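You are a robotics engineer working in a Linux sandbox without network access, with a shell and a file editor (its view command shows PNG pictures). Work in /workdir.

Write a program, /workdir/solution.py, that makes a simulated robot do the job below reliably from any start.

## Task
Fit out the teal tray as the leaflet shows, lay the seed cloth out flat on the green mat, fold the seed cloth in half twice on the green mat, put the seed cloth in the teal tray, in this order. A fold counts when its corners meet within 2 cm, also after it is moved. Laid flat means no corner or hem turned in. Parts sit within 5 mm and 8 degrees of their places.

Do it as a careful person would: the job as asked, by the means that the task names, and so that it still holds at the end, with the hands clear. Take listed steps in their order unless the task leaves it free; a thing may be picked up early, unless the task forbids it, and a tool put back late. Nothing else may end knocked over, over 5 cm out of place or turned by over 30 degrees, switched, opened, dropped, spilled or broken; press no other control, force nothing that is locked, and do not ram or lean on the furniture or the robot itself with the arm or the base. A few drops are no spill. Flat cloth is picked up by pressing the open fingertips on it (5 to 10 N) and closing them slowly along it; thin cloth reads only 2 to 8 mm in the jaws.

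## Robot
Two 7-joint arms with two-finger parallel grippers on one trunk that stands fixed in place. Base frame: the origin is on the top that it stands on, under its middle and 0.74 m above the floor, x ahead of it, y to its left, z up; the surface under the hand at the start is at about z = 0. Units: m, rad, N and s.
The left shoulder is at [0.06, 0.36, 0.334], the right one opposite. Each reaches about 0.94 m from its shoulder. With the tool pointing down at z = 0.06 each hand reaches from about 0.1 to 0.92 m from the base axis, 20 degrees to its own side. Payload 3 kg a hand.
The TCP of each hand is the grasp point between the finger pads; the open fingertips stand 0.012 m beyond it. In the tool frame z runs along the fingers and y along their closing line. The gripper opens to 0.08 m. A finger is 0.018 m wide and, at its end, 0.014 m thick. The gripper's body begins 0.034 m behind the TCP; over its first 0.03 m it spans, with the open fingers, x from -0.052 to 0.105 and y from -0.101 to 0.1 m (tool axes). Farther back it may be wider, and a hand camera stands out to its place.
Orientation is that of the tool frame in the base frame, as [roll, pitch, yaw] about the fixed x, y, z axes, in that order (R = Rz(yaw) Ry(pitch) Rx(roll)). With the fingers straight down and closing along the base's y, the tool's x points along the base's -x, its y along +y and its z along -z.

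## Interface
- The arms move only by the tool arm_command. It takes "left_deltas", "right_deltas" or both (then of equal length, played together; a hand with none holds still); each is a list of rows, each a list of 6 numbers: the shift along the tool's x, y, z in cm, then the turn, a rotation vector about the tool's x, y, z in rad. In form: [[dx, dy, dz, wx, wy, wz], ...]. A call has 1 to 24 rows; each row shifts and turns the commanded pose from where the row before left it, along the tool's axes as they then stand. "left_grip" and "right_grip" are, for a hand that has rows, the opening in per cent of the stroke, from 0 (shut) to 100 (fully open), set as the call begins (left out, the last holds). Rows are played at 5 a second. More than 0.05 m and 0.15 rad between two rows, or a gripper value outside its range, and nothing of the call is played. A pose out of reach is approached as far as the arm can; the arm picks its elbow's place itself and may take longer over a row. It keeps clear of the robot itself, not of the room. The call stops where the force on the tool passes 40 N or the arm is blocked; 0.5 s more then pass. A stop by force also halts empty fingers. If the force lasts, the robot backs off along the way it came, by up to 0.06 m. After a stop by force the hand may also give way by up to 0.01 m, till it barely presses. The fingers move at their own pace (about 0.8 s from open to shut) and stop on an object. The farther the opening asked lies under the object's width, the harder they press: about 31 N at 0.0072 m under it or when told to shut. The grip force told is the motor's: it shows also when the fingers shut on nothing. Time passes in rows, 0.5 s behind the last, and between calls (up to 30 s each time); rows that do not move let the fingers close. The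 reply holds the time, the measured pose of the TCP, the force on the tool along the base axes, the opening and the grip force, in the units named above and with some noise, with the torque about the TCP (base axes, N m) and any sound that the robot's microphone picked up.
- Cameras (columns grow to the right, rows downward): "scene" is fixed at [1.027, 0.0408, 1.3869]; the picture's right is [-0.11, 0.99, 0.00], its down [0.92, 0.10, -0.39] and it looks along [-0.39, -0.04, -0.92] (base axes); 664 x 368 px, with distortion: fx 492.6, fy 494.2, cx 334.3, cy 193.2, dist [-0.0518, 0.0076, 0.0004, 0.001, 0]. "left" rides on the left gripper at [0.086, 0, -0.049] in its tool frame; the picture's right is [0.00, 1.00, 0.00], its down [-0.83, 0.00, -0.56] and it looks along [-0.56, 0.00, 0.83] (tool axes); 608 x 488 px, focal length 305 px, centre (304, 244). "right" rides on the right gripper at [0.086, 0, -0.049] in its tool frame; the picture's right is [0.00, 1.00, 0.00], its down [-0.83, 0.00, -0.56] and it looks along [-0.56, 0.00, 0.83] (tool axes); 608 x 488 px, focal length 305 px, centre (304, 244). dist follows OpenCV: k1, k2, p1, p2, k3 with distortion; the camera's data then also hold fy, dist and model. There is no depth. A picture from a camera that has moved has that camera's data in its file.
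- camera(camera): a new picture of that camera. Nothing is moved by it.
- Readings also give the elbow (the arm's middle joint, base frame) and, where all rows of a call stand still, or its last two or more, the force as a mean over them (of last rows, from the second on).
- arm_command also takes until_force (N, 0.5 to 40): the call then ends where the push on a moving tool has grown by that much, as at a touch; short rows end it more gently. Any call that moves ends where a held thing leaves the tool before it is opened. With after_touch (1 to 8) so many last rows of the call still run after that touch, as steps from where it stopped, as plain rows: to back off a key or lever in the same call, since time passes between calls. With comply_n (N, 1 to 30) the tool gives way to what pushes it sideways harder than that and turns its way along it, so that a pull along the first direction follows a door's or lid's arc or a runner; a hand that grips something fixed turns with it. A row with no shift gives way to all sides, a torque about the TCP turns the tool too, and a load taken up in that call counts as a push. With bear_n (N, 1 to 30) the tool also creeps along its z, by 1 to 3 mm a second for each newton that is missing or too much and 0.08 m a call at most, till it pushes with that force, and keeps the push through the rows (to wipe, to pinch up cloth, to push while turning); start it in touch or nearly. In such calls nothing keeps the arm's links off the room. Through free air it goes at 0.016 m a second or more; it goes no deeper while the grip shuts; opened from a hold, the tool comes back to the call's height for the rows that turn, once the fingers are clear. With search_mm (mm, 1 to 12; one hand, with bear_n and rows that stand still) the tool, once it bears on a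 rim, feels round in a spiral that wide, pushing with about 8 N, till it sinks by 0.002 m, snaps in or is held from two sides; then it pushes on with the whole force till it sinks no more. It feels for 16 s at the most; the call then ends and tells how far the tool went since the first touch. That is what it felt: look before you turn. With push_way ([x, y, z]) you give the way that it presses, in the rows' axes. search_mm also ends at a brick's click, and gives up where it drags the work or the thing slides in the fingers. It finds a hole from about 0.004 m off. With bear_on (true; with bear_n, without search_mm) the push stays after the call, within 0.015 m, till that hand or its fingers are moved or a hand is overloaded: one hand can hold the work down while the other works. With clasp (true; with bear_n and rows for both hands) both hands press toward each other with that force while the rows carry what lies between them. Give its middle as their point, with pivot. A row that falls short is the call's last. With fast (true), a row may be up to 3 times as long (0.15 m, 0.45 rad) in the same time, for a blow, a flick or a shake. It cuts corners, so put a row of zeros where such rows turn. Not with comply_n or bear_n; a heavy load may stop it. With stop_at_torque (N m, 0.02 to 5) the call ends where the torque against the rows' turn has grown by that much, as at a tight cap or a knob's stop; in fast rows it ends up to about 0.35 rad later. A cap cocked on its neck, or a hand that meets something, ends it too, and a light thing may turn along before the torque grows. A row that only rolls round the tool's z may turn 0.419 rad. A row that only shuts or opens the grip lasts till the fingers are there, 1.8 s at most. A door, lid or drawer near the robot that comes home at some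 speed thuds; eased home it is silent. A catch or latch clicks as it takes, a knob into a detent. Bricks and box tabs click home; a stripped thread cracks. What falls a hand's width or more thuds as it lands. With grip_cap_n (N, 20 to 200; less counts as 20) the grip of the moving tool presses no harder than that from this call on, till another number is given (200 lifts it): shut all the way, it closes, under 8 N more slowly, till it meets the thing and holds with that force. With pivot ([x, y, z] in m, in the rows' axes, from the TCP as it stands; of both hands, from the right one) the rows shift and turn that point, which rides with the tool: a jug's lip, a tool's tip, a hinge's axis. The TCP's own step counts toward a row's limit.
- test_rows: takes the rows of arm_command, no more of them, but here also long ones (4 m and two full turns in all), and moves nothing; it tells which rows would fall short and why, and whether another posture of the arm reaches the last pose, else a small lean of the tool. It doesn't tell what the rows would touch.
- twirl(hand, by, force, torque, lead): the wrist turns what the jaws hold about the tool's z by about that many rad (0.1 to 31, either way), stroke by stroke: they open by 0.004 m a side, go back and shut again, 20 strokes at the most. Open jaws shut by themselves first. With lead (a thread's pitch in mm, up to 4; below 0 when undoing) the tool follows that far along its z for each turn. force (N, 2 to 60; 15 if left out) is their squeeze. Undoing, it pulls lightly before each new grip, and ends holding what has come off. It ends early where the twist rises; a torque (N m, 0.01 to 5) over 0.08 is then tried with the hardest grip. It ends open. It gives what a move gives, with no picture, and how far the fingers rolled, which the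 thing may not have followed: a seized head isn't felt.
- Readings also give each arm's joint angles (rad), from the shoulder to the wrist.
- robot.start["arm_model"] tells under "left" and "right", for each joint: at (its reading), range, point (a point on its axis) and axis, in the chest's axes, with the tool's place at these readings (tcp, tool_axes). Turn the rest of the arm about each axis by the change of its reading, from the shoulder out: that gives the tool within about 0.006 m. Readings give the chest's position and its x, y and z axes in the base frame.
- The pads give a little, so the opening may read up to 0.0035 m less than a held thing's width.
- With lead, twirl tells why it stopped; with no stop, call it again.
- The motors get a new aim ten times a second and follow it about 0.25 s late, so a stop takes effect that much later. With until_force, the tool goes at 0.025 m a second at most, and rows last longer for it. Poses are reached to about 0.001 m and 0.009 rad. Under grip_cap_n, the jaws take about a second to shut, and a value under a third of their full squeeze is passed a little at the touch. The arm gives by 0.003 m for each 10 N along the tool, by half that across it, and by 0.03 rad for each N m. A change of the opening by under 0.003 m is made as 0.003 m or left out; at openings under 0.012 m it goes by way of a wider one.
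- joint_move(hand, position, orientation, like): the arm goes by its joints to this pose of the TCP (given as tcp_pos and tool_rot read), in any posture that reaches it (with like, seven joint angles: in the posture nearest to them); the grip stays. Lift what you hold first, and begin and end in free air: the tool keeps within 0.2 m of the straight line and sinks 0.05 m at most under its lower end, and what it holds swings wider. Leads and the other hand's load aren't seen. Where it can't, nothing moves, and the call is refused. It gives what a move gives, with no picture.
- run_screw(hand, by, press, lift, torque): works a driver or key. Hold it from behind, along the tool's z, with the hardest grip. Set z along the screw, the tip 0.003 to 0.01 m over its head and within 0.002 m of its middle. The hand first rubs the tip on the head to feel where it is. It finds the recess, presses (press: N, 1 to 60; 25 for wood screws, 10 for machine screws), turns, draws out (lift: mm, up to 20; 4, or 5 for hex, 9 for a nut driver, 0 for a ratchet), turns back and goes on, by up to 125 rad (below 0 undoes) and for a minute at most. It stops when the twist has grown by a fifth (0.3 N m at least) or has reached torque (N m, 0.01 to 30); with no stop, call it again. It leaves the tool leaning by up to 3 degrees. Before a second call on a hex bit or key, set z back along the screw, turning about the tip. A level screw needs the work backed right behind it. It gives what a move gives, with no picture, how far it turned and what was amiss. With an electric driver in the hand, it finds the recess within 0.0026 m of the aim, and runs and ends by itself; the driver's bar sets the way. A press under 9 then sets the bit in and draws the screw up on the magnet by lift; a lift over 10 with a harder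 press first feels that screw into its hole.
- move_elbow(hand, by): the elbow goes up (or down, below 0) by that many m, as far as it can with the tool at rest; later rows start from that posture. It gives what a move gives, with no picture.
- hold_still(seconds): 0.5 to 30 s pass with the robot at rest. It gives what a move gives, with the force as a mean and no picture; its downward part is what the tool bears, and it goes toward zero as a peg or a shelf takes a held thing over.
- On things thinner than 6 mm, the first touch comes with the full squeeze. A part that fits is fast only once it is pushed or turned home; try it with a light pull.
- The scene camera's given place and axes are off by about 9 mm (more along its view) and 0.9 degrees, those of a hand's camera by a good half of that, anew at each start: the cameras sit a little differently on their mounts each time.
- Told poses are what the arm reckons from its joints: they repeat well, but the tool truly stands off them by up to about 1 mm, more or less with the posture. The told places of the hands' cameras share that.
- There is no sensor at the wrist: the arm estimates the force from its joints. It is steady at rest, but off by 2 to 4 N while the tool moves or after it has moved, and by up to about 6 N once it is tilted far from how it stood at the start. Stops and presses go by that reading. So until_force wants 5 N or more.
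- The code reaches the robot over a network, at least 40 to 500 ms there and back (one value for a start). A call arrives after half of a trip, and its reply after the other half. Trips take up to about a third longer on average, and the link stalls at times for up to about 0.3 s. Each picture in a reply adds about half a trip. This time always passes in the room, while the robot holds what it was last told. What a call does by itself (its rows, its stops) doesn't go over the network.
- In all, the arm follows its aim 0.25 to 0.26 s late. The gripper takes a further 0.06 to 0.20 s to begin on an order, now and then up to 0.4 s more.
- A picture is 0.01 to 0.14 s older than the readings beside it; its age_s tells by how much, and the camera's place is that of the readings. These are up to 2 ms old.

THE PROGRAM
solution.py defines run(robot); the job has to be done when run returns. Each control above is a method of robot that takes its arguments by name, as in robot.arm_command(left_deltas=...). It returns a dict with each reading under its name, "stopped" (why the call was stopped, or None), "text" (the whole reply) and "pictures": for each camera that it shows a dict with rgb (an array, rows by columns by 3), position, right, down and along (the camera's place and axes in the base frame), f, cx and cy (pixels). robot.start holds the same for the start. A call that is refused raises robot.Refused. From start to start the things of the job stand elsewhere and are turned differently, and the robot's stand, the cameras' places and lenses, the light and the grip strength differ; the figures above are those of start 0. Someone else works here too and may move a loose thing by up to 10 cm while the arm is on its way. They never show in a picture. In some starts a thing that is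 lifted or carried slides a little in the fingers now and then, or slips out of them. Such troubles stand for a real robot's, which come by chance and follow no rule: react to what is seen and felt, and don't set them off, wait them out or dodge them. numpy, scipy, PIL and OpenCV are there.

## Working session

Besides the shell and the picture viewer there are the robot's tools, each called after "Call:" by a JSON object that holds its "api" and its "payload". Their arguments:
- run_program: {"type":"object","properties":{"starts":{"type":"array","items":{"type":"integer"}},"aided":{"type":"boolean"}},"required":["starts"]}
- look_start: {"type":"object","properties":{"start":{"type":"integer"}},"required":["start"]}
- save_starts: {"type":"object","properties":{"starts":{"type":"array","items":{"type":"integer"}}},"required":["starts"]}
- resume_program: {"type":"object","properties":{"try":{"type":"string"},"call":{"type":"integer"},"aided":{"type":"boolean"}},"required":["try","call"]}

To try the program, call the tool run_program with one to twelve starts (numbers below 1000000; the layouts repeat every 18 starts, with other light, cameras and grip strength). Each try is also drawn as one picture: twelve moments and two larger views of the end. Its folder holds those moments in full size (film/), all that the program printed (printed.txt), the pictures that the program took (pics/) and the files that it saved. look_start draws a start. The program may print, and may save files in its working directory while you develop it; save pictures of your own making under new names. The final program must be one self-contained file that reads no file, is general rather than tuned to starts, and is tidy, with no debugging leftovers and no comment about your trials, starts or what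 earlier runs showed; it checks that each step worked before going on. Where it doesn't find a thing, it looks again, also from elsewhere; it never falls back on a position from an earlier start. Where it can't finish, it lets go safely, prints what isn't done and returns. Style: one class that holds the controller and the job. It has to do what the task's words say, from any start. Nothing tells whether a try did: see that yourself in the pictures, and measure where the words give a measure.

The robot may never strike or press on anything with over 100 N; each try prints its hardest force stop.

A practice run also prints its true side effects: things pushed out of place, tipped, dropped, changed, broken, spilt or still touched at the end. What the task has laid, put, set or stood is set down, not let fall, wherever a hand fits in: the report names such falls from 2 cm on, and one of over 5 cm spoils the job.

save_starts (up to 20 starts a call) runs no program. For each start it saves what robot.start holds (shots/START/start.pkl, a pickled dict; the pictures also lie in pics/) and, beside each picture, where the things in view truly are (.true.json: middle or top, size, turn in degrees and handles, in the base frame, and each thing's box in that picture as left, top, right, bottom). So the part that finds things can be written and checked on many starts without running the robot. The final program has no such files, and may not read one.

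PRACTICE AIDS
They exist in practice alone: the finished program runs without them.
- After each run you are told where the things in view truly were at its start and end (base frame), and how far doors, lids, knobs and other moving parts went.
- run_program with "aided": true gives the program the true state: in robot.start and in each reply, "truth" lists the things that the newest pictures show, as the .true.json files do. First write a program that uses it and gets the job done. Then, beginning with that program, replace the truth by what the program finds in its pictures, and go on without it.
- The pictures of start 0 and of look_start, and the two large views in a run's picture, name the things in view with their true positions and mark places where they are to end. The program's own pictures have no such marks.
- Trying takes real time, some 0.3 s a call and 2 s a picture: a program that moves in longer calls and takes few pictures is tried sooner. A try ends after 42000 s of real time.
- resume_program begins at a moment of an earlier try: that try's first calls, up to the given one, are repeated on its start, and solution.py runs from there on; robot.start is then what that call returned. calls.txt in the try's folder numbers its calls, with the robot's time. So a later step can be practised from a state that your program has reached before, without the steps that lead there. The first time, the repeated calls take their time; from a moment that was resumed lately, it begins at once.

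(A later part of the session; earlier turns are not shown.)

```bash
cd /workdir && cat src/g_cloth.py
```

```text
    # ------------------------------------------------------------ handling the cloth

    def watch_pose(self, hand):
        return camera_pose(self.mat[:2] + [0.0, 0.2 * SIDE[hand]], 0.41, -SIDE[hand] * np.pi / 2, -0.05)

    def rest_pose(self, hand):
        return pose(self.mat[:2] + [-0.05, 0.38 * SIDE[hand]], 0.3, -SIDE[hand] * np.pi / 2)

    def apart(self, hand, p=None):
        """A pose above a low one, and to the hand's own side of it: the way on which two hands pass each other."""
        p = self.aim[hand] if p is None else p
        return pose(p[:2] + [0.0, 0.1 * SIDE[hand]], 0.22, *p[3:]) if p[2] < 0.2 else p

    def see_cloth(self):
        self.move({hand: [self.apart(hand), self.watch_pose(hand)] for hand in HANDS}, opening=STROKE)
        views = [self.look(hand) for hand in HANDS]
        self.unwind()
        self.leaflet = locate_leaflet(views, self.mat) or self.leaflet
        edge = cloth_outline(views, self.mat, self.leaflet)
        if edge is None:
            raise Trouble("the cloth was not found")
        return edge

    def can_press(self, hand, p, opening):
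        on_table = np.abs(p[1] - self.mat[1]) < 0.2 and p[0] < self.mat[0] + 0.2
        return (on_table and in_reach(hand, p) and np.linalg.norm(p[:2] - shoulder(hand)) > STIFF_RANGE
                and self.room_at(p, opening) > 0.003)

    def can_pinch(self, grips):
        """Whether both hands can make their pinches at once."""
        gap = min(gap_between(*(grips[hand].stages[k][0] for hand in HANDS)) for k in (0, -1))
        return gap > 0.015 and all(self.can_press(hand, grip.pose, grip.opening) for hand, grip in grips.items())

    def grips_at(self, hand, edge, tip):
        """The ways in which a hand can pinch a tip of the cloth, each with a cost."""
        grips = []
        for sign in (1, -1):
            near, hem, far = edge[(tip.index + sign * np.array([4, 10, 22])) % len(edge)]
            inward = sign * left_of(unit(far - near))
            width = chord(edge, hem, inward)
            for yaw in heading(far - near) + np.pi * np.arange(-2, 3):
                grips.append((0.0, hem_grip(hem, inward, yaw) if width > 0.03 else
                              plain_grip(hem + inward * width / 2, yaw, edge)))
        for yaw in heading(tip.inward) + np.pi * np.arange(-2, 3):
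            grips.append((0.5 * (tip.angle > 75), plain_grip(tip.point + 0.022 * tip.inward, yaw, edge)))
        return [(cost + sum(0.6 for p in self.misses if np.linalg.norm((p - grip.pose)[:4] * [1, 1, 0, 0.03]) < 0.012), grip)
                for cost, grip in grips if self.can_press(hand, grip.pose, grip.opening)]

    def press(self, poses, force):
        """Bring the fingertips down from just above their poses until they press on the cloth."""
        self.move(poses, step=0.013)
        self.stay(poses, 6, bear_n=force)
        LOG('pressed', self)

    def gather(self, grips):
        """Press the open fingertips on the cloth, close them slowly along it and lift a little."""
        pressing = {hand: grip for hand, grip in grips.items() if not grip.astride}
        for hand in grips.keys() - pressing.keys():
            self.lower(hand, raised(grips[hand].pose, -0.0088), 0.008)
            for _, gap in grips[hand].stages[1:]:
                self.stay([hand], 1, opening=gap)
        if pressing:
            self.press({hand: grip.pose for hand, grip in pressing.items()}, PINCH_FORCE)
        for stage in zip(*(grip.stages[1:] for grip in pressing.values())):
            self.move({hand: pose(p, self.aim[hand][2], *p[3:]) for hand, (p, _) in zip(pressing, stage)}, step=0.0112, rest=1,
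                      bear_n=PINCH_FORCE, **{hand + "_grip": 100 * gap / STROKE for hand, (_, gap) in zip(pressing, stage)})
            jammed = [hand for hand in pressing if np.linalg.norm(self.force(hand)) > 25 or "limit" in (self.state["stopped"] or "")]
            if jammed:
                self.move({hand: raised(self.aim[hand], 0.003) for hand in jammed})
                break
        LOG('pinch', self)
        self.stay(grips, 2, opening=0.0)
        self.move({hand: raised(self.aim[hand], 0.015) for hand in grips}, opening=0.0, rest=1)
        LOG('lifted', self)

    def pinch(self, grips, least=0.0008, tries=1):
        """Pinch the cloth up with one hand or both; returns whether they hold enough of it.

        A hand that has no grip to make is taken out of the way.
        """
        paths = {hand: [self.rest_pose(hand)] * 2 for hand in HANDS}
        paths.update({hand: [self.apart(hand, grip.pose), raised(grip.pose, 0.12)] for hand, grip in grips.items()})
        self.move(paths)
        missed = grips
        for _ in range(tries):
            self.move({hand: raised(grip.pose, 0.025) for hand, grip in missed.items()}, rest=1,
                      **{hand + "_grip": 100 * grip.opening / STROKE for hand, grip in missed.items()})
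            if any(np.linalg.norm((self.aim[hand] - grip.pose)[:2]) > 0.006 for hand, grip in missed.items()):
                NOTE('   NOT THERE')
                break
            self.gather(missed)
            missed = {hand: grip for hand, grip in grips.items() if self.width(hand) < least}
            if not missed:
                return True
        self.misses += [grip.pose for grip in missed.values()]
        self.let_go(grips)
        return False

    def let_go(self, hands, lift=0.1):
        self.stay(hands, 1, opening=0.03)
        self.move({hand: raised(self.aim[hand], lift) for hand in hands}, rest=1)

    def sweep(self, hem, outward):
        """Smooth a hem out to a point: one finger pins the cloth while the opening jaws slide the other over it."""
        options = [(abs(yaw - self.aim[hand][3]) + 8 * np.linalg.norm(hem - self.aim[hand][:2]), hand, stroke_to(hem, outward, yaw))
                   for hand in HANDS for yaw in heading(outward) + np.pi * np.arange(-2.5, 3)]
        options = [(cost, hand, stroke) for cost, hand, stroke in options if all(self.can_press(hand, *stage) for stage in stroke)]
        if not options:
            NOTE('   no sweep', hem, outward)
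            return
        _, hand, stroke = min(options, key=lambda option: option[0])
        start = stroke[0][0]
        self.rise([OTHER[hand]])
        self.move({OTHER[hand]: self.rest_pose(OTHER[hand])})
        self.move({hand: [pose(self.aim[hand], max(self.aim[hand][2], 0.12), *self.aim[hand][3:]), raised(start, 0.1), raised(start, 0.035)]}, opening=0.0)
        self.press({hand: raised(start, 0.009)}, 6)
        for p, opening in stroke[1:]:
            self.move({hand: pose(p, self.aim[hand][2], *p[3:])}, step=0.0135, rest=1, opening=opening, bear_n=6)
        LOG('swept', self, [hand])
        self.move({hand: raised(self.aim[hand], 0.04)}, rest=1)

    # ------------------------------------------------------------ laying the cloth flat

    def choose_tip(self, edge):
        """The grip for one hand on the tip that sticks out most."""
        options = [(cost - 12 * np.linalg.norm(tip.point - edge.mean(0)) - 4 * tip.point[0] + 0.01 * tip.angle
                    + 0.4 * (way(grip.pose[3]) @ tip.inward < 0) + 0.1 * abs(grip.pose[3] + SIDE[hand] * 2.3)
                    - 6 * SIDE[hand] * self.mat[1], hand, grip)
                   for tip in cloth_tips(edge) for hand in HANDS for cost, grip in self.grips_at(hand, edge, tip)]
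        if not options:
            raise Trouble("no part of the cloth can be reached")
        _, hand, grip = min(options, key=lambda option: option[0])
        return {hand: grip}

    def choose_pair(self, edge, held):
        """The grips for both hands on the most promising two tips, or None."""
        pairs = [(pair_worth(edge, a, b, held), a, b) for a, b in combinations(cloth_tips(edge), 2)]
        best, choice = 0.25, None
        for worth, a, b in sorted(pairs, key=lambda pair: -pair[0]):
            for on_left, on_right in ((a, b), (b, a)) if worth > best else ():
                swing = wrap(np.pi / 2 - heading(on_left.point - on_right.point))
                for (cost_l, left), (cost_r, right) in product(self.grips_at("left", edge, on_left),
                                                               self.grips_at("right", edge, on_right)):
                    askew = abs(left.pose[3] + swing + np.pi / 2) + abs(right.pose[3] + swing - np.pi / 2)
                    score = worth - 0.3 * (cost_l + cost_r) - 0.07 * askew - 0.03 * abs(swing)
                    if score > best and abs(swing) < 2.0 and self.can_pinch({"left": left, "right": right}):
                        best, choice = score, {"left": left, "right": right}
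        return choice

    def whole_hem(self, shape):
        """The grips for both hands near the ends of a straight hem of full length, or None."""
        options = []
        for k, order, insets in product(range(4), (1, -1), product((0.02, 0.035, 0.05, 0.065), repeat=2)):
            along, length = unit(shape.sides[k]), shape.lengths[k]
            swing = wrap(np.pi / 2 - heading(order * along))
            askew = np.abs(unit(shape.sides[[k - 1, (k + 1) % 4]]) @ along).sum()
            if abs(length - CLOTH) < 0.018 and shape.dents[k][0] < 0.02 and askew < 0.45 and abs(swing) < 2.0:
                grips = {hand: hem_grip(shape.corners[k] + (length / 2 + order * SIDE[hand] * (length / 2 - inset)) * along,
                                        left_of(along), -swing - SIDE[hand] * np.pi / 2) for hand, inset in zip(HANDS, insets)}
                options.append((askew + 0.2 * abs(swing) + 5 * sum(insets), grips))
        return next((grips for _, grips in sorted(options, key=lambda option: option[0]) if self.can_pinch(grips)), None)

    def trail(self, hand):
        """Let the cloth hang from one hand, and trail it across the mat; returns where it was let go."""
        side, mat = SIDE[hand], self.mat[:2]
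        yaw = -side * 2.6
        self.move({OTHER[hand]: self.rest_pose(OTHER[hand])})
        start, end = mat + [0.18, 0.16 * side], mat + [-0.08, -0.15 * side]
        self.carry({hand: [raised(self.aim[hand], 0.04), pose(mat, 0.3, yaw), leaning(start, 0.43, yaw, 0.25)]}, rest=3)
        self.carry({hand: [pose(end + 0.15 * (start - end), 0.05, yaw), pose(end, 0.028, -side * np.pi)]}, step=0.03)
        self.let_go([hand])
        return [end]

    def spread(self):
        """Let the cloth hang taut between both hands, and draw it on to the mat; returns where it was let go.

        It is drawn in over the table's edge, which keeps the trailing hem from tucking under.
        """
        left, right = self.aim["left"], self.aim["right"]
        middle, span = (left[:2] + right[:2]) / 2, np.linalg.norm(left[:2] - right[:2])
        start = heading(left - right)
        swing = wrap(np.pi / 2 - start)
        askew = {hand: np.clip(self.aim[hand][3] + swing + SIDE[hand] * np.pi / 2, -1.5, 1.5) for hand in HANDS}

        def line(ahead, z, width, share, lean=0.0):
            return {hand: leaning(self.mat[:2] + [ahead, SIDE[hand] * width / 2], z,
                                  share * askew[hand] - SIDE[hand] * np.pi / 2, lean) for hand in HANDS}

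        share = next((k for k in (1.0, 0.7, 0.4) if gap_between(*line(0.0, 0.4, span, k).values()) > 0.03), 0.0)
        top = line(0.03, 0.38, span, share)
        self.carry({hand: [pose(middle + k * (self.mat[:2] + [0.03, 0.0] - middle) + SIDE[hand] * span / 2 * way(start + k * swing),
                                0.03 + 0.35 * k ** 0.7, self.aim[hand][3] + k * (top[hand][3] - self.aim[hand][3]))
                           for k in (0.03, 0.25, 0.5, 0.75, 1.0)] for hand in HANDS})
        LOG('up', self)
        self.carry(line(0.03, 0.38, 1.4 * CLOTH, share), step=0.01, until_force=5)
        LOG('stretched', self)
        span = min(self.aim["left"][1] - self.aim["right"][1] - 0.005, CLOTH + 0.015)
        ends = product(np.arange(-0.105 if span < CLOTH else -0.045, -0.04, 0.005), (0.0, -0.15, -0.3))
        end, lean = next(((ahead, lean) for ahead, lean in ends
                          if min(map(self.room_at, line(ahead, 0.018, span, share, lean).values())) > 0.008), (-0.04, 0.0))
        self.carry(line(0.25, 0.34, span, share, 0.35), step=0.025, rest=2)
        self.carry({hand: [line(ahead, z, span, share, tilt)[hand]
                           for ahead, z, tilt in ((0.25, 0.24, 0.35), (0.2, 0.17, 0.35), (end + 0.06, 0.045, 0.0))]
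                    for hand in HANDS}, step=0.025)
        self.carry(line(end, 0.018, span, share, lean), step=0.015)
        LOG('laid', self)
        held = [self.aim[hand][:2] for hand in HANDS]
        self.let_go(HANDS, 0.13)
        return held

    def smooth(self, edge):
        """Sweep out the rolled hems and corners of an open cloth, as long as that helps; returns its outline after that."""
        tried, areas = [], []
        for _ in range(SWEEPS):
            shape = shape_of(edge)
            areas.append(shape.area)
            flaws = [(hem, outward) for hem, outward in flaws_of(shape)
                     if not any(np.linalg.norm(hem - old) < 0.06 and outward @ old_way > 0.9 for old, old_way in tried)]
            if not flaws or not is_open(shape) or lies_flat(shape) or (len(areas) > 4 and areas[-1] < areas[-5] + 0.01):
                break
            SHOW(self, edge, {'left': stroke_to(*flaws[0], heading(flaws[0][1]) + np.pi / 2)[-1][0]}, 'sweep')
            tried.append(flaws[0])
            self.sweep(*flaws[0])
            edge = self.see_cloth()
        return edge

    def lay_flat(self):
        """Open the cloth out pass by pass; returns its outline once it lies flat."""
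        held, areas = [], []
        for _ in range(PASSES):
            edge = self.smooth(self.see_cloth())
            shape = shape_of(edge)
            if lies_flat(shape):
                SHOW(self, edge, {}, 'FLAT')
                return edge
            areas.append(shape.area)
            stuck = len(areas) > 7 or (len(areas) > 3 and max(areas[-4:]) < min(0.65, areas[-4] + 0.05))
            grips = self.whole_hem(shape) if shape.area > 0.7 and not stuck and not self.misses else None
            grips = grips or (self.choose_pair(edge, held) if shape.area > 0.19 and not stuck else None)
            grips = grips or self.choose_tip(edge)
            SHOW(self, edge, {h: g.pose for h, g in grips.items()})
            if not self.pinch(grips):
                continue
            self.misses = []
            try:
                held = self.spread() if len(grips) == 2 else self.trail(*grips)
            except Trouble:
                LOG('slip', self)
                held = self.recover_cloth()
            if len(held) < 2:
                areas = []
        raise Trouble("the cloth would not lie flat")

    def recover_cloth(self):
        """After a slip or a stop, trail the cloth out with a hand that still holds it, or at least set it down on the mat."""
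        holding = [hand for hand in HANDS if self.holds(hand) and self.width(hand) < 0.02]
        if holding:
            hand = min(holding, key=self.width)
            self.stay([OTHER[hand]], 1, opening=STROKE)
            with suppress(Trouble):
                return self.trail(hand)
            self.set_down(hand)
        self.let_go(HANDS)
        return []

    # ------------------------------------------------------------ folding the cloth

    def fold_once(self, edge):
        """Lift the cloth by both ends of its middle line till the halves hang together, and draw it on to the mat.

        Where the cloth is out of square, the line is turned to bring its corners nearer together.
        Returns whether the hands got hold of it.
        """
        corners = hem_crossings(edge)
        left, right = (hem_of(corners, SIDE[hand] * np.pi / 2).middle for hand in HANDS)
        middle, line = (left + right) / 2, heading(left - right) + 0.7 * skew_of(edge) / CLOTH
        reach = (edge[np.abs(cross(way(line), edge - middle)) < 0.015] - middle) @ way(line)
        middle = middle + (reach.max() + reach.min()) / 2 * way(line)
        span = np.ptp(reach) - 0.04

        def through(*stops):
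            return {hand: [leaning(self.mat[:2] + [ahead, SIDE[hand] * span / 2], z, -SIDE[hand] * np.pi / 2, lean)
                           for ahead, z, lean in stops] for hand in HANDS}

        grips = {hand: plain_grip(middle + SIDE[hand] * span / 2 * way(line), line - np.pi * (hand == "left")) for hand in HANDS}
        SHOW(self, edge, {h: g.pose for h, g in grips.items()}, 'fold')
        if not self.can_pinch(grips):
            raise Trouble("the cloth lies out of reach for the first fold")
        if not self.pinch(grips, tries=3):
            return False
        CN(self, 'pinched')
        self.carry({hand: raised(self.aim[hand], 0.06) for hand in HANDS}, step=0.015)
        self.carry(through((0.12, 0.2, 0.0), (0.25, 0.19, 0.3), (0.25, 0.11, 0.3)), step=0.02, rest=2)
        CN(self, 'up')
        self.carry(through((0.2, 0.075, 0.3), (0.02, 0.035, 0.0), (-0.03, 0.022, 0.0)), step=0.015)
        CN(self, 'laid')
        self.let_go(HANDS)
        return True

    def take_ridge(self, edge):
        """Get hold of the once folded cloth at both ends of its middle line; returns whether that worked.

        The left hand raises the middle of the spine. Both layers then stand up together in a ridge,
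        which the right hand takes from its sides, without pressing on the table.
        """
        spine, hems = (hem_of(hem_crossings(edge), facing).middle for facing in (np.pi, 0.0))
        line = heading(hems - spine)
        grip = plain_grip(spine + 0.011 * way(line), line, pitch=0.36)
        for pitch in (0.5, 0.45, 0.4, 0.35):
            astride = pose(spine + 0.122 * way(line), 0.029, line + np.pi, pitch)
            if in_reach("right", astride):
                break
        SHOW(self, edge, {'left': grip.pose, 'right': astride}, 'fold')
        if not (self.can_press("left", grip.pose, grip.opening) and in_reach("right", astride)):
            raise Trouble("the cloth lies out of reach for the second fold")
        if not self.pinch({"left": grip}, tries=3):
            return False
        self.carry({"left": pose(grip.pose, 0.07, line, 0.5)}, step=0.01, rest=1)
        self.move({"right": [self.apart("right", astride), backed(astride, 0.1), backed(astride, 0.035)]}, opening=RIDGE_OPENING, rest=1)
        self.move({"right": astride}, step=0.012, rest=1)
        HEMV(self, 'astride')
        for gap in closing(RIDGE_OPENING)[1:]:
            self.stay(["right"], 2, opening=gap)
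        LOG('lifted', self); HEMV(self, 'pinched')
        if self.width("right") < FOUR_LAYERS:
            self.let_go(["right"])
            self.move({"left": grip.pose}, step=0.015)
            self.let_go(["left"])
            return False
        return True

    def fold_again(self, edge):
        """Lift the folded cloth by its middle line, turn it and draw it on to the mat; returns whether the hands got hold of it."""
        if not self.take_ridge(edge):
            return False
        left, right = self.aim["left"], self.aim["right"]
        middle, span, turn = (left + right)[:2] / 2, np.linalg.norm((left - right)[:3]) - 0.001, left[3] + np.pi / 2

        def both(point, z, yaw=0.0, lean=0.0, lying=0.0):
            poses = {hand: leaning(point + SIDE[hand] * span / 2 * left_of(way(yaw)), z, yaw - SIDE[hand] * np.pi / 2, lean)
                     + [0, 0, 0, 0, pitch, 0] for hand, pitch in zip(HANDS, (0.38, 0.3))}
            poses["left"][:3] += RIDGE_DEPTH * np.array([-lying, 0.0, 1 - lying])
            return poses

        def through(*stops):
            return {hand: [both(*stop)[hand] for stop in stops] for hand in HANDS}

        def ahead(by):
            return self.mat[:2] + [by, 0.0]

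        self.carry(through((middle, 0.065, turn), (middle, 0.175, turn)), step=0.014, rest=1)
        self.carry(through(*((middle + k * (ahead(0.12) - middle), 0.175, (1 - k) * turn) for k in np.linspace(0, 1, 9)[1:])),
                   step=0.02, rest=3)
        FULL(self, 'turned', 'right')
        self.carry(through((ahead(0.275), 0.175, 0.0, 0.3), (ahead(0.275), 0.095, 0.0, 0.3)), step=0.02, rest=2)
        self.carry(through((ahead(0.2), 0.065, 0.0, 0.3, 0.3), (ahead(0.08), 0.035, 0.0, 0.2, 0.8), (ahead(0.03), 0.027, 0.0, 0.15, 1.0)),
                   step=0.015)
        LOG('laid', self); CN(self, 'laid')
        self.let_go(HANDS)
        return True

    def fold(self, edge):
        """Fold the flat cloth twice, so that its middle ends as the rear left corner; returns its outline."""
        NOTE('   skew %.1f' % (1000 * skew_of(edge)))
        for folds, make in ((1, self.fold_once), (2, self.fold_again)):
            for _ in range(GIVE_UP):
                made = make(edge)
                edge = self.see_cloth()
                CN(self, 'FOLDED' if made else 'MISSED', 0, False)
                if made or not (lies_flat(shape_of(edge)) or is_folded(edge, 1)):
                    break
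            if not is_folded(edge, folds):
                SHOW(self, edge, {}, 'BAD')
                raise Trouble("a fold did not come out square")
        return edge

    # ------------------------------------------------------------ putting the cloth in the tray

    def take_stack(self):
        """Take the folded cloth by its closed corner, which points to the left and the rear."""
        for _ in range(GIVE_UP):
            edge = self.see_cloth()
            corners = hem_crossings(edge)
            corner = corners[np.argmax(corners @ way(2.0))]
            inward = unit(corners.mean(0) - corner)
            grip = plain_grip(corner + 0.02 * inward, heading(inward), edge, opening=WIDE_OPENING)
            SHOW(self, edge, {'left': grip.pose}, 'take')
            if self.room_at(grip.pose, grip.opening) > 0.003 and self.pinch({"left": grip}, 0.002):
                return
        raise Trouble("the folded cloth could not be picked up")

    def stow(self):
        """Draw the folded cloth over the rim and into the tray, its closed corner first; returns its outline there.

        The hand leans over the cloth, which keeps the layers from rising in a cone and shifting.
        """
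        def in_tray(x, y, z, yaw, roll=0.0):
            return beside(self.tray, (x, y), z) + [0, 0, 0, yaw, -0.6, roll]

        for _ in range(GIVE_UP):
            self.see_tray("left")
            self.take_stack()
            CN(self, 'taken')
            self.carry({"left": [raised(self.aim["left"], 0.01), in_tray(0.06, -0.16, 0.054, -1.5)]}, step=0.015, rest=1)
            if self.tray_stayed("left"):
                break
            self.let_go(["left"])
        else:
            raise Trouble("the tray would not stay in its place")
        CN(self, 'near', 0, False)
        self.carry({"left": [in_tray(0.08, -0.07, 0.054, -1.55), in_tray(0.06, -0.022, 0.051, -1.3),
                             in_tray(0.01, 0.021, 0.05, -1.0, -0.05), in_tray(-0.055, 0.062, 0.05, -0.55, -0.15)]}, step=0.015, rest=1)
        LOG('stowed', self, ['left']); CN(self, 'stowed')
        self.let_go(["left"])
        edge = self.see_cloth_in_tray()
        CN(self, 'END', 0, False); self._views = self._views[-1:] * 2; SHOW(self, edge, {}, 'end', 0.25)
        if edge is None or np.abs((edge - self.tray[:2]) @ turned(self.tray[3])[:2, :2]).max() > TRAY[0] / 2 - 0.008:
            raise Trouble("the cloth does not lie within the tray")
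        NOTE('   in tray', is_folded(edge, 2), np.round(1000 * (hem_crossings(edge) - self.tray[:2]) @ turned(self.tray[3])[:2, :2]).tolist())
        return edge

    def see_cloth_in_tray(self):
        """The outline of what lies of the cloth over the tray, or None."""
        self.move({"left": self.aim["left"]}, opening=STROKE)
        self.see_tray("left")
        self.travel("left", camera_pose(beside(self.tray, (0.0, 0.02), 0.0), 0.3, self.tray[3] - np.pi / 2, -0.3))
        return outline_in_tray(self.look("left"), self.tray)

    def unfold(self):
        """Take the cloth by its top layer, wherever it lies, and trail it out on the mat."""
        if any(0.0008 < self.width(hand) < 0.02 for hand in HANDS) and self.recover_cloth():
            return
        for attempt in range(GIVE_UP):
            edge = self.see_cloth_in_tray()
            if edge is not None and area_of(edge) > 0.012:
                seat = min(SLOTS[1:3], key=lambda slot: abs(slot + 0.026 - cross(way(self.tray[3]), edge.mean(0) - self.tray[:2])))
                hand, place = "left", beside(self.tray, (0.04 - 0.02 * attempt, seat), 0.0)
                grip = plain_grip(place, self.tray[3] - np.pi / 2)
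                grip.pose[2] += TRAY_FLOOR + LATH[2] + 0.006
            else:
                edge = self.see_cloth()
                corner = edge[np.argmax(edge @ way(-np.pi / 4))]
                hand, place = "right", corner + (0.04 + 0.015 * attempt) * unit(edge.mean(0) - corner)
                grip = plain_grip(place, np.pi / 2)
                if not self.can_press(hand, grip.pose, grip.opening):
                    return
            if self.pinch({hand: grip}):
                self.move({hand: raised(self.aim[hand], 0.2)}, step=0.025)
                self.recover_cloth()
                return
```

```bash
cd /workdir && cat src/d_cloth_vision.py; sed -n 1,75p src/a_head.py; ls dev; tail -5 solution.py
```

```text
# ---------------------------------------------------------------- the cloth

def pale_mask(rgb, bright):
    """Cream cloth and paper, as against the grey table, the mat, wood and the tray."""
    red, blue = chroma(rgb, 1.0)
    return ((cv2.GaussianBlur(rgb[..., 0], (0, 0), 1.0) > bright) | (blue - red > 0.07)) & (blue - red < 0.34) & (red < 0.08)


def locate_leaflet(views, mat):
    """The line of the leaflet's foot, as its outward normal and its distance along that, or None."""
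    grid = table_grid(mat[:2] + [-0.36, -0.26], mat[:2] + [-0.08, 0.26], 0.002)
    falls = []
    for view in views:
        light = hide_fingers(view, np.log(cv2.GaussianBlur(view.rgb[..., 0], (0, 0), 1.0) + 4))
        light = sample(light, project(view, at(grid, 0.0)), np.nan)
        falls.append(np.clip((light[:-4] - light[4:]) / 0.15, -1, 1))
    fall = np.nan_to_num(np.fmin.reduce(falls))
    points = grid[2:-2]
    off_mat_edge = np.abs((points - mat[:2]) @ way(mat[2]) + mat[3] / 2) > 0.007
    points, fall = points[(fall > 0.3) & off_mat_edge], fall[(fall > 0.3) & off_mat_edge]
    lines = []
    for angle in np.radians(np.arange(-35, 35.1, 0.5)):
        votes = np.convolve(np.histogram(points @ way(angle), 250, (0.1, 0.6), weights=fall)[0], np.ones(4), "same")
        lines.append((votes.max(), angle, 0.104 + 0.002 * votes.argmax()))
    votes, angle, depth = max(lines)
    return SimpleNamespace(normal=way(angle), depth=depth) if votes > 200 else None


def cloth_outline(views, mat, leaflet):
    """The outline of the cloth on the table, anticlockwise in 2 mm steps, or None."""
    grid = table_grid(mat[:2] - [0.26, 0.32], mat[:2] + [0.22, 0.32], 0.001)
    on_mat = np.abs((grid - mat[:2]) @ turned(mat[2])[:2, :2]).max(-1) < mat[3] / 2 - 0.003
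    maps = []
    for view in views:
        pixels = project(view, at(grid, 0.002))
        smooth = cv2.GaussianBlur(view.rgb, (0, 0), 0.7)
        redness = hide_fingers(view, (smooth[..., 0] + 4) / (smooth[..., 1] + 4))
        over_mat = np.clip((sample(redness, pixels, np.nan) - 0.80) / 0.24, 0, 1)
        light = np.median(np.append(sample(smooth[..., 0], pixels)[on_mat & (over_mat > 0.9)], 255.0))
        over_table = sample(hide_fingers(view, pale_mask(view.rgb, 0.88 * light)), pixels, np.nan)
        maps.append(np.where(on_mat, over_mat, over_table))
    maps = np.array(maps)
    cloth = (np.nan_to_num(maps, nan=1.0).min(0) > 0.5) & np.isfinite(maps).any(0)
    if leaflet is not None:
        cloth &= grid @ leaflet.normal > leaflet.depth + 0.004
    cloth = cv2.morphologyEx(cloth.astype(np.uint8), cv2.MORPH_CLOSE, np.ones((3, 3)))
    cloth = cv2.morphologyEx(cloth, cv2.MORPH_OPEN, np.ones((4, 4)), anchor=(1, 1))
    count, labels = cv2.connectedComponents(cloth)
    if count < 2:
        return None
    return evened(contour_of(labels == 1 + np.bincount(labels[on_mat], minlength=count)[1:].argmax(), grid))


def outline_in_tray(view, tray):
    """The outline of the cloth as far as it lies over the tray, or None."""
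    grid = table_grid(tray[:2] - 0.16, tray[:2] + 0.16, 0.001)
    red, blue = chroma(view.rgb, 0.8)
    pale = sample(hide_fingers(view, (blue - red > -0.2) & (blue - red < 0.45)), project(view, at(grid, 0.022))) > 0.5
    pale &= covered(grid - tray[:2], tray[3], TRAY - 0.004, 0.001) > 0.5
    return evened(contour_of(cv2.morphologyEx(pale.astype(np.uint8), cv2.MORPH_OPEN, np.ones((9, 9))), grid))


def evened(edge):
    """A contour made smooth and anticlockwise, in 2 mm steps, or None if it is too small for the cloth."""
    if edge is None or abs(area_of(edge)) < 0.002:
        return None
    edge = edge if area_of(edge) > 0 else edge[::-1]
    edge = np.mean([np.roll(edge, k, 0) for k in (-1, 0, 1)], 0)
    run = np.append(0, np.cumsum(np.linalg.norm(np.roll(edge, -1, 0) - edge, axis=1)))
    steps = np.linspace(0, run[-1], round(run[-1] / 0.002), endpoint=False)
    return np.column_stack([np.interp(steps, run, np.append(edge[:, k], edge[0, k])) for k in (0, 1)])


def inner_angles(edge, span):
    ahead, behind = np.roll(edge, -span, 0) - edge, np.roll(edge, span, 0) - edge
    return np.degrees(np.arctan2(cross(ahead, behind), (ahead * behind).sum(1)) % (2 * np.pi))


def cloth_tips(edge):
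    """The outline's pointed places, each with how much it looks like a free corner of the cloth."""
    fine, coarse = inner_angles(edge, 8), inner_angles(edge, 17)
    mean = 0.6 * fine + 0.4 * coarse
    lowest = np.min([np.roll(mean, k) for k in range(-9, 10)], 0)
    tips = []
    for k in np.flatnonzero((mean <= lowest) & (mean < 158)):
        inward = unit(unit(edge[(k + 14) % len(edge)] - edge[k]) + unit(edge[k - 14] - edge[k]))
        square = np.exp(-((fine[k] - 96) / 16) ** 2 - ((coarse[k] - 92) / 13) ** 2)
        sharp = 0.45 / (1 + np.exp((min(fine[k], coarse[k]) - 100) / 8))
        tips.append(SimpleNamespace(index=k, point=edge[k], inward=inward, angle=mean[k],
                                    corner=max(square, sharp, 0.03)))
    return tips


def hem_between(edge, a, b):
    """How far the outline strays from the straight line between two of its tips."""
    if (b.index - a.index) % len(edge) > len(edge) / 2:
        a, b = b, a
    part = np.roll(edge, -a.index, 0)[:(b.index - a.index) % len(edge) + 1]
    return np.abs(cross(unit(b.point - a.point), part - a.point)).max()


def four_corners(edge):
    """The corners of a roughly rectangular outline, anticlockwise."""
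    turn = np.radians(cv2.minAreaRect(edge.astype(np.float32))[2])
    return np.array([edge[np.argmax(edge @ way(turn + (k + 0.5) * np.pi / 2))] for k in range(4)])


def hem_crossings(edge):
    """Where the straight lines of a rectangular outline's sides cross; unlike its corners, these don't curl."""
    corners, lines = four_corners(edge), []
    for a, b in zip(corners, np.roll(corners, -1, 0)):
        off = edge - (a + b) / 2
        side = edge[(np.abs(off @ unit(b - a)) < 0.42 * np.linalg.norm(b - a)) & (np.abs(cross(unit(b - a), off)) < 0.025)]
        *along, x, y = cv2.fitLine(1000 * np.vstack([a, side, b]).astype(np.float32), cv2.DIST_HUBER, 0, 0.01, 0.001).ravel()
        lines.append([*left_of(along), left_of(along) @ [x, y] / 1000])
    pairs = np.stack([np.roll(lines, 1, 0), lines], 1)
    return np.linalg.solve(pairs[..., :2], pairs[..., 2:])[..., 0]


def shape_of(edge):
    """An outline as a quadrangle: its corners, their angles, its sides and the deepest dent in each."""
    corners = four_corners(edge)
    places = [np.argmin(np.linalg.norm(edge - corner, axis=1)) for corner in corners]
    sides = np.roll(corners, -1, 0) - corners
    dents = []
    for place, following, side in zip(places, np.roll(places, -1), sides):
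        part = np.roll(edge, -place, 0)[:(following - place) % len(edge) + 1]
        depths = cross(unit(side), part - part[0])
        dents.append((depths.max(), part[depths.argmax()]))
    return SimpleNamespace(corners=corners, angles=inner_angles(edge, 8)[places], sides=sides,
                           lengths=np.linalg.norm(sides, axis=1), dents=dents, area=area_of(edge) / CLOTH ** 2)


def is_open(shape):
    return shape.area > 0.82 and shape.lengths.min() > CLOTH - 0.075 and max(depth for depth, _ in shape.dents) < 0.04


def lies_flat(shape):
    return (shape.area > 0.97 and shape.lengths.min() > CLOTH - 0.019 and shape.angles.max() < 122
            and max(depth for depth, _ in shape.dents) < 0.009)


def is_folded(edge, folds):
    """Whether an outline is that of the cloth folded squarely in half, once or twice."""
    sides = np.sort(cv2.minAreaRect(1000 * edge.astype(np.float32))[1]) / 1000
    excess = sides - CLOTH / np.array([2, folds])
    NOTE('   box', np.round(sides * 1000), round(area_of(edge) / sides.prod(), 3))
    return -0.014 < excess.min() and excess.max() < 0.005 + 0.013 * folds and area_of(edge) > (0.97 - 0.025 * folds) * sides.prod()


def bluntness(edge):
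    """How much is missing from the twice folded cloth's front right corner: a sign of how far its own corners lie apart."""
    corners = hem_crossings(edge)
    corner = corners[np.argmax(corners @ way(-np.pi / 4))]
    NOTE('   blunt %.1f' % (1000 * ((corner - edge) @ unit(corner - corners.mean(0))).min()))
    return ((corner - edge) @ unit(corner - corners.mean(0))).min()


def flaws_of(shape):
    """Where an open cloth falls short of its square: the points that its hems should reach, each with the way out."""
    flaws = []
    for k, (corner, side, length, (depth, dent)) in enumerate(zip(shape.corners, shape.sides, shape.lengths, shape.dents)):
        along, lack = unit(side), min(CLOTH - length, 0.02)
        inward = left_of(along)
        if shape.angles[k] > 114:
            outward = unit(unit(shape.sides[k - 1]) - along)
            flaws.append((0, corner + 0.012 * outward, outward))
        if lack > 0.01:
            flaws += [(1, corner + 0.018 * inward - lack * along, -along), (1, corner + side + 0.018 * inward + lack * along, along)]
        if depth > 0.007:
            flaws.append((2, dent - depth * inward, -inward))
    return [flaw[1:] for flaw in sorted(flaws, key=lambda flaw: (flaw[0], flaw[2][0]))]


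def end_of(corners, direction):
    """The two corners that lie farthest in a direction, the left one first."""
    pair = corners[np.argsort(corners @ direction)[2:]]
    return pair[np.argsort(-pair @ left_of(direction))]


def hem_of(corners, facing):
    """The side of a quadrangle that faces about one way: its middle, its length and the way it truly faces."""
    left, right = end_of(corners, way(facing))
    return SimpleNamespace(middle=(left + right) / 2, length=np.linalg.norm(left - right),
                           facing=facing + wrap(heading(left - right) - np.pi / 2 - facing))


def skew_of(edge):
    """How far the front hem of a flat cloth lies to the left of its rear hem."""
    front, left, rear, right = (hem_of(hem_crossings(edge), k * np.pi / 2).middle for k in range(4))
    return (front - rear) @ unit(left - right)


def encloses(edge, point):
    return cv2.pointPolygonTest(edge.astype(np.float32), (float(point[0]), float(point[1])), False) >= 0


def chord(edge, point, direction):
    """How far the cloth reaches from a point of its outline, up to 6 cm."""
    return next((d for d in np.arange(0.008, 0.06, 0.002) if not encloses(edge, point + d * direction)), 0.06)


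def pair_worth(edge, a, b, held):
    """How much stretching the cloth between two tips promises, given where it was last let go.

    The best is two neighbouring corners. Next come the two ends of a long roll, which are opposite
    corners and let the other two hang out, and then a corner and a far point of its hem. The tip
    that trailed last is a corner, and the line to it from a single held point a diagonal.
    """
    span = np.linalg.norm(a.point - b.point)
    if span > 1.15 * CLOTH and area_of(edge) < 0.5 * CLOTH ** 2 and len(held) < 2:
        return 1.0
    if not 0.13 < span < 1.07 * CLOTH:
        return 0.0
    corner, was_held, aside = [a.corner, b.corner], [False, False], 1.0
    if len(held):
        away = np.linalg.norm(edge - held[0], axis=1) if len(held) == 1 else np.abs(cross(unit(held[0] - held[1]), edge - held[1]))
        for k, tip in enumerate((a, b)):
            trailing = np.clip(1 - (away.max() - away[tip.index]) / 0.06, 0, 1)
            was_held[k] = away[tip.index] < 0.045
            corner[k] = 0.6 * corner[k] if was_held[k] else max(corner[k], 0.9 * trailing * (tip.angle < 125))
        if len(held) == 1:
            axis = unit(edge[away.argmax()] - held[0])
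            aside = np.clip(max(abs(cross(axis, tip.point - held[0])) for tip in (a, b)) / 0.08, 0.1, 1)
    straight = np.exp(-(hem_between(edge, a, b) / 0.018) ** 2)
    neighbours = corner[0] * corner[1] * np.exp(-((span - CLOTH) / 0.05) ** 2)
    worth = min(span / CLOTH, 1) * (0.25 + max(corner)) * (0.55 + 0.45 * straight) + neighbours + 0.3 * min(corner)
    return worth * aside * (0.3 if all(was_held) else 1.0)
"""Fit out the sprouting tray, lay the seed cloth flat, fold it twice and put it in the tray."""
from contextlib import suppress
from itertools import combinations, product
from types import SimpleNamespace

import cv2
import numpy as np
from scipy.optimize import least_squares
from scipy.spatial.transform import Rotation

HANDS = ("left", "right")
SIDE = {"left": 1.0, "right": -1.0}
OTHER = {"left": "right", "right": "left"}
UP = np.array([0.0, 0.0, 1.0])
ROWS = 24

# The hand, in its tool frame (m).
TIP = 0.012
STROKE = 0.08
CAMERA_MOUNT = np.array([0.086, 0.0, -0.049])
FLIP = np.diag([-1.0, 1.0, -1.0])
HAND_BOXES = (((-0.034, -0.101, -0.12), (0.034, 0.101, -0.034)),
              ((-0.052, -0.025, -0.12), (0.105, 0.025, -0.034)))
# From the shoulder to the wrist: any nearer, and the elbow swings back to the wall.
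REACH = (0.35, 0.79)
SAFE_HEIGHT = 0.17
# Nearer to its shoulder than this, an arm is too stiff to press gently on the table.
STIFF_RANGE = 0.425

# The things of the job (m).
CLOTH = 0.313
TRAY = np.array([0.229, 0.229, 0.031])
TRAY_FLOOR = 0.004
SLOTS = (0.078, 0.026, -0.026, -0.078)
POCKET = np.array([-0.1218, 0.0])
POCKET_FLOOR = 0.012
POCKET_THROAT = 0.0295
BOARD = np.array([0.3, 0.2, 0.008])
RIBS = (-0.04, 0.1)
HOLDER = np.array([-0.1395, 0.03])
LATH = np.array([0.218, 0.024, 0.012])
PLATE = np.array([0.002, 0.056, 0.032])
STAKE = np.array([0.002, 0.014, 0.05])
PLATE_HEIGHT = STAKE[2] + PLATE[2] / 2

# How hard the fingertips press on cloth that they pinch up (N).
PINCH_FORCE = 8
# A pinch across a hem: how far inside it the inner fingertip stands, and the opening (m).
HEM_DEPTH = 0.034
HEM_OPENING = 0.044
# The opening with which the folded cloth is taken, and what four layers read at least in the jaws.
WIDE_OPENING = 0.07
FOUR_LAYERS = 0.0025
# The opening that straddles the folded cloth's ridge, and how much deeper than the spine that then sits in the jaws.
RIDGE_OPENING = 0.06
RIDGE_DEPTH = 0.008
# How far inside a hem the shut fingers stand as they begin to smooth it out.
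SWEEP_DEPTH = 0.085

STEPS = ("fit out the tray", "lay the cloth flat", "fold the cloth twice", "put the cloth in the tray")
# How often a thing is tried: failures in a row, rounds of looking for laths, passes and
# sweeps in laying the cloth flat, and fresh starts with the cloth.
GIVE_UP = 4
ROUNDS = 16
PASSES = 24
SWEEPS = 6
FRESH_STARTS = 5

# The mat's colour as log(G/R), log(G/B); every picture is balanced to it.
MAT_CHROMA = np.array([0.27, 0.16])


# ---------------------------------------------------------------- geometry

def unit(v):
a1.py
a1_run.py
a2.py
base.py
build.sh
cal006.pkl
callof.py
dbg.py
ed.py
flap.py
fold2.py
g2.py
last.sh
mk.sh
mont.py
old
pt.py
pv.py
r_all.py
r_cloth.py
r_cloth2.py
r_drop.py
r_flat.py
r_parts.py
r_pinch.py
r_twice.py
see.sh
st.py
stow.py
sum.sh
sv.sh
t_as.py
t_cal.py
t_cl.py
t_cut.py
t_edge.py
t_f1.py
t_f2.py
t_f3.py
t_find.py
t_force.py
t_g.py
t_gap.py
t_hand.py
t_label.py
t_m.py
t_off.py
t_pair.py
t_parts.py
t_pass.py
t_pk.py
t_pk2.py
t_pk3.py
t_r.py
t_shear.py
t_shear2.py
t_size.py
t_sp.py
tools.py
    r = job.robot.camera(camera=c); job._truth = r.get('truth') or job._truth
    im = cv2.resize(np.ascontiguousarray(np.array(r['pictures'][c]['rgb'])[::-1, ::-1, ::-1][30:335, 114:494]), (608, 488))
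    cv2.putText(im, '%d %s w%.1f' % (_S[0], tag, 1000 * job.width(c)), (3, 470), 0, 1.0, (0, 0, 255), 2)
    cv2.imwrite('snap_%02d.png' % _S[0], im); CN(job, tag, 0, False)
```

```bash
cd /workdir && grep -n "def " src/a_head.py src/b_vision.py src/c_parts_vision.py | cut -d: -f3- | tr '\n' ';' | sed 's/def //g'; echo; sed -n '/^def fit_label/,$p' src/c_parts_vision.py
```

```text
unit(v):;wrap(angle, period=2 * np.pi):;ramp(values, low, high):;heading(v):;way(angle):;cross(a, b):;at(xy, z):;turned(yaw, pitch=0.0, roll=0.0):;pose(xy, z, yaw, pitch=0.0, roll=0.0):;leaning(xy, z, yaw, lean):;tool_axes(p):;raised(p, by):;backed(p, by):;shifted(p, by):;left_of(v):;beside(place, offset, z):;bringing(held, goal):;camera_pose(xy, z, yaw, pitch=0.0, roll=0.0):;in_steps(paths, step):;outline(corners, spacing, inset=0.0):;rectangle(centre, yaw, length, width, z=0.0):;make_view(picture, hand, opening):;remounted(view, offset):;seen_from_hand(view, p):;project(view, points):;on_plane(view, pixels, z=0.0):;sample(image, pixels, fill=0.0):;chroma(rgb, blur=1.0):;mat_mask(rgb):;finger_mask(view):;table_grid(low, high, pitch):;contour_of(mask, grid):;area_of(polygon):;find_edges(view, image, points, tangents, outward, reach, least):;fit_edges(model, params, guess, slack, images, reach, least):;    misses(trial):;hide_fingers(view, image):;locate_mat(views):;calibrate(views, mat):;    model(params):;tealness(view):;yellowness(view):;brownness(view):;whiteness(view):;mean_map(views, images, grid, z):;covered(cells, yaw, size, pitch):;find_box(maps, grid, size, degrees):;box_edges(eye, size, inset=0.003, middle=(0.0, 0.0, 0.0), tops_only=False):;fit_thing(edges_from, views, images, guess, slack, reaches, least):;        model(trial):;fit_tray(views, guess):;fit_lath(views, images, guess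, slack, reaches=(10, 5, 3, 2), size=LATH):;label_edges(eye, sunk):;fit_label(view, guess, slack, sunk):;fit_fallen_label(views, images, guess, slack):;locate_tray(views, grid):;locate_pocket(view, tray):;locate_board(views, grid):;locate_laths(views, grid, allowed, seats):;edge_ways(level, least):;locate_fallen_label(views, grid):;lath_ends(lath):;slot_of(lath, tray):;
def fit_label(view, guess, slack, sunk):
    return fit_thing(lambda eye: label_edges(eye, sunk), [view], [whiteness(view)], guess, slack, (14, 7, 4, 2), 0.15)


def fit_fallen_label(views, images, guess, slack):
    """Fit a label that lies on one face; its own x then points from the stake to the plate."""
    lying = turned(0.0, np.pi / 2)
    return fit_thing(lambda eye: label_edges(eye @ lying, 0.0) @ lying.T, views, images, guess, slack, (8, 4, 2), 0.06)


def locate_tray(views, grid):
    """The tray's place, or None. Laths and cloth may lie in it, and count neither for nor against it."""
    votes = [np.where((yellowness(view) > 0.3) | pale_mask(view.rgb, 240), np.nan, 2 * ramp(tealness(view), 0.2, 0.5) - 1)
             for view in views]
    score, guess = find_box({TRAY[2] / 2: mean_map(views, votes, grid, 0.025)}, grid, TRAY, 45)
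    place, share = fit_tray(views, guess)
    return place if score > -0.45 and share > 0.4 else None


def locate_pocket(view, tray):
    """The middle of the pocket's dark slot, or None if it is not about where the tray has it."""
    cells = table_grid((-0.0065, -0.0125), (0.0065, 0.0125), 0.00025)
    spots = tray[:2] + (POCKET + cells) @ turned(tray[3])[:2, :2].T
    green = sample(np.ascontiguousarray(view.rgb[..., 1]), project(view, at(spots, POCKET_THROAT)))
    light = cv2.blur(green, (57, 11))[5:-5, 28:-28]
    if light.min() > 0.6 * np.median(green):
        return None
    return spots[5:-5, 28:-28].reshape(-1, 2)[light.argmin()]


def locate_board(views, grid):
    """The place of the board that the parts come on, or None."""
    images = [brownness(view) for view in views]
    score, guess = find_box({BOARD[2] / 2: mean_map(views, images, grid, BOARD[2])}, grid, BOARD, 90)
    place, _ = fit_thing(lambda eye: box_edges(eye, BOARD, 0.01), views, images, guess,
                         [0.005, 0.005, FIXED, 0.03, FIXED, FIXED], (8, 3), 0.2)
    return place if score > 0.5 else None


def locate_laths(views, grid, allowed, seats):
    """The places of up to four laths, the clearest first; seats are places where they may well be."""
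    images = [yellowness(view) for view in views]
    maps = {z: allowed * mean_map(views, [ramp(image, 0.3, 0.45) for image in images], grid, z) for z in (0.008, 0.022, 0.036)}
    laths = []
    for _ in range(4):
        score, guess = find_box(maps, grid, LATH, 90)
        if score < 0.22:
            break
        fits = [fit_lath(views, images, seat, [0.003, 0.003, 0.002, 0.02, 0.02, 0.1], (5, 3, 2))
                for seat in seats if np.linalg.norm((seat - guess)[:2]) < 0.02]
        if not fits or fits[0][1] < 0.5:
            fits += [fit_lath(views, images, [*guess[:5], roll], [0.01, 0.01, 0.008, 0.05, 0.06, 0.3])
                     for roll in (0.0, -0.7, 0.7, np.pi / 2)]
        place, share = max(fits, key=lambda fit: fit[1] - 0.06 * abs(np.sin(fit[0][5])))
        if share > 0.3:
            place[2] = max(place[2] + 0.001, np.abs(turned(*place[3:])[2, 1:]) @ LATH[1:] / 2)
            laths.append(np.append(place[:5], wrap(place[5], np.pi)))
        left = 1 - covered(grid - guess[:2], guess[3], LATH + 0.022, 0.004)
        maps = {z: level * left for z, level in maps.items()}
    return laths


def edge_ways(level, least):
    """Which way a map grows brighter in each cell; as long for a faint edge as for a strong one."""
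    slopes = np.nan_to_num(np.gradient(level))
    return (slopes / np.maximum(np.hypot(*slopes), least)).astype(np.float32)


def locate_fallen_label(views, grid):
    """The place of a label that lies on the table or on one of its things, found by its outline, or None."""
    pitch = grid[1, 0, 0] - grid[0, 0, 0]
    cells = table_grid((-0.072, -0.072), (0.072 + pitch / 2,) * 2, pitch)
    images = [hide_fingers(view, whiteness(view)) for view in views]
    maps = {}
    for z in (0.002, 0.006, 0.01, 0.014, 0.018, 0.024, 0.03):
        levels = [sample(image, project(view, at(grid, z)), np.nan) for view, image in zip(views, images)]
        maps[z] = sum(edge_ways(level, 0.05) for level in levels) / np.maximum(np.isfinite(levels).sum(0, np.float32), 2)
    found = []
    for yaw in np.radians(np.arange(-180, 180, 5)):
        shape = (covered(cells, yaw, PLATE[::-1], pitch)
                 + covered(cells + (PLATE_HEIGHT - STAKE[2] / 2) * way(yaw), yaw, STAKE[::-1], pitch))
        kernels = np.array(np.gradient(shape)) / np.hypot(*np.gradient(shape)).sum()
        for z, ways in maps.items():
            scores = sum(cv2.filter2D(level, -1, kernel, borderType=cv2.BORDER_CONSTANT) for level, kernel in zip(ways, kernels))
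            found.append((scores.max(), pose(grid.reshape(-1, 2)[scores.argmax()], z, yaw)))
    guesses = []
    for _, guess in sorted(found, key=lambda option: -option[0]):
        if all(np.linalg.norm((guess - other)[:2]) > 0.02 or abs(wrap(guess[3] - other[3])) > 0.5 for other in guesses):
            guesses.append(guess)
    fits = [fit_fallen_label(views, images, [*guess[:4], *tilts], [0.005, 0.005, 0.005, 0.1, 0.15, 0.1])
            for guess in guesses[:5] for tilts in ((0.0, 0.0), (0.4, 0.0), (-0.4, 0.0), (0.0, 0.4), (0.0, -0.4))]
    place, share = max(fits, key=lambda fit: fit[1] - 0.1 * np.abs(fit[0][4:]).sum())
    NOTE('   fallen', np.round(np.reshape([f[1] for f in fits], (-1, 5)).max(1), 2), np.round(place * 1000).tolist())
    return place if share > 0.55 else None


def lath_ends(lath):
    return lath[:3] + np.outer([-1, 1], turned(*lath[3:])[:, 0]) * LATH[0] / 2


def slot_of(lath, tray):
    """The slot that a lath sits in, or None."""
    ends = (lath_ends(lath) - at(tray, TRAY_FLOOR + LATH[2] / 2)) @ turned(tray[3])
    slot = min(SLOTS, key=lambda across: abs(across - ends[:, 1].mean()))
    seated = np.abs(ends[:, 1] - slot).max() < 0.004 and abs(ends[:, 0].mean()) < 0.008 and ends[:, 2].max() < 0.009
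    return slot if seated and abs(lath[5]) < 0.5 else None
```

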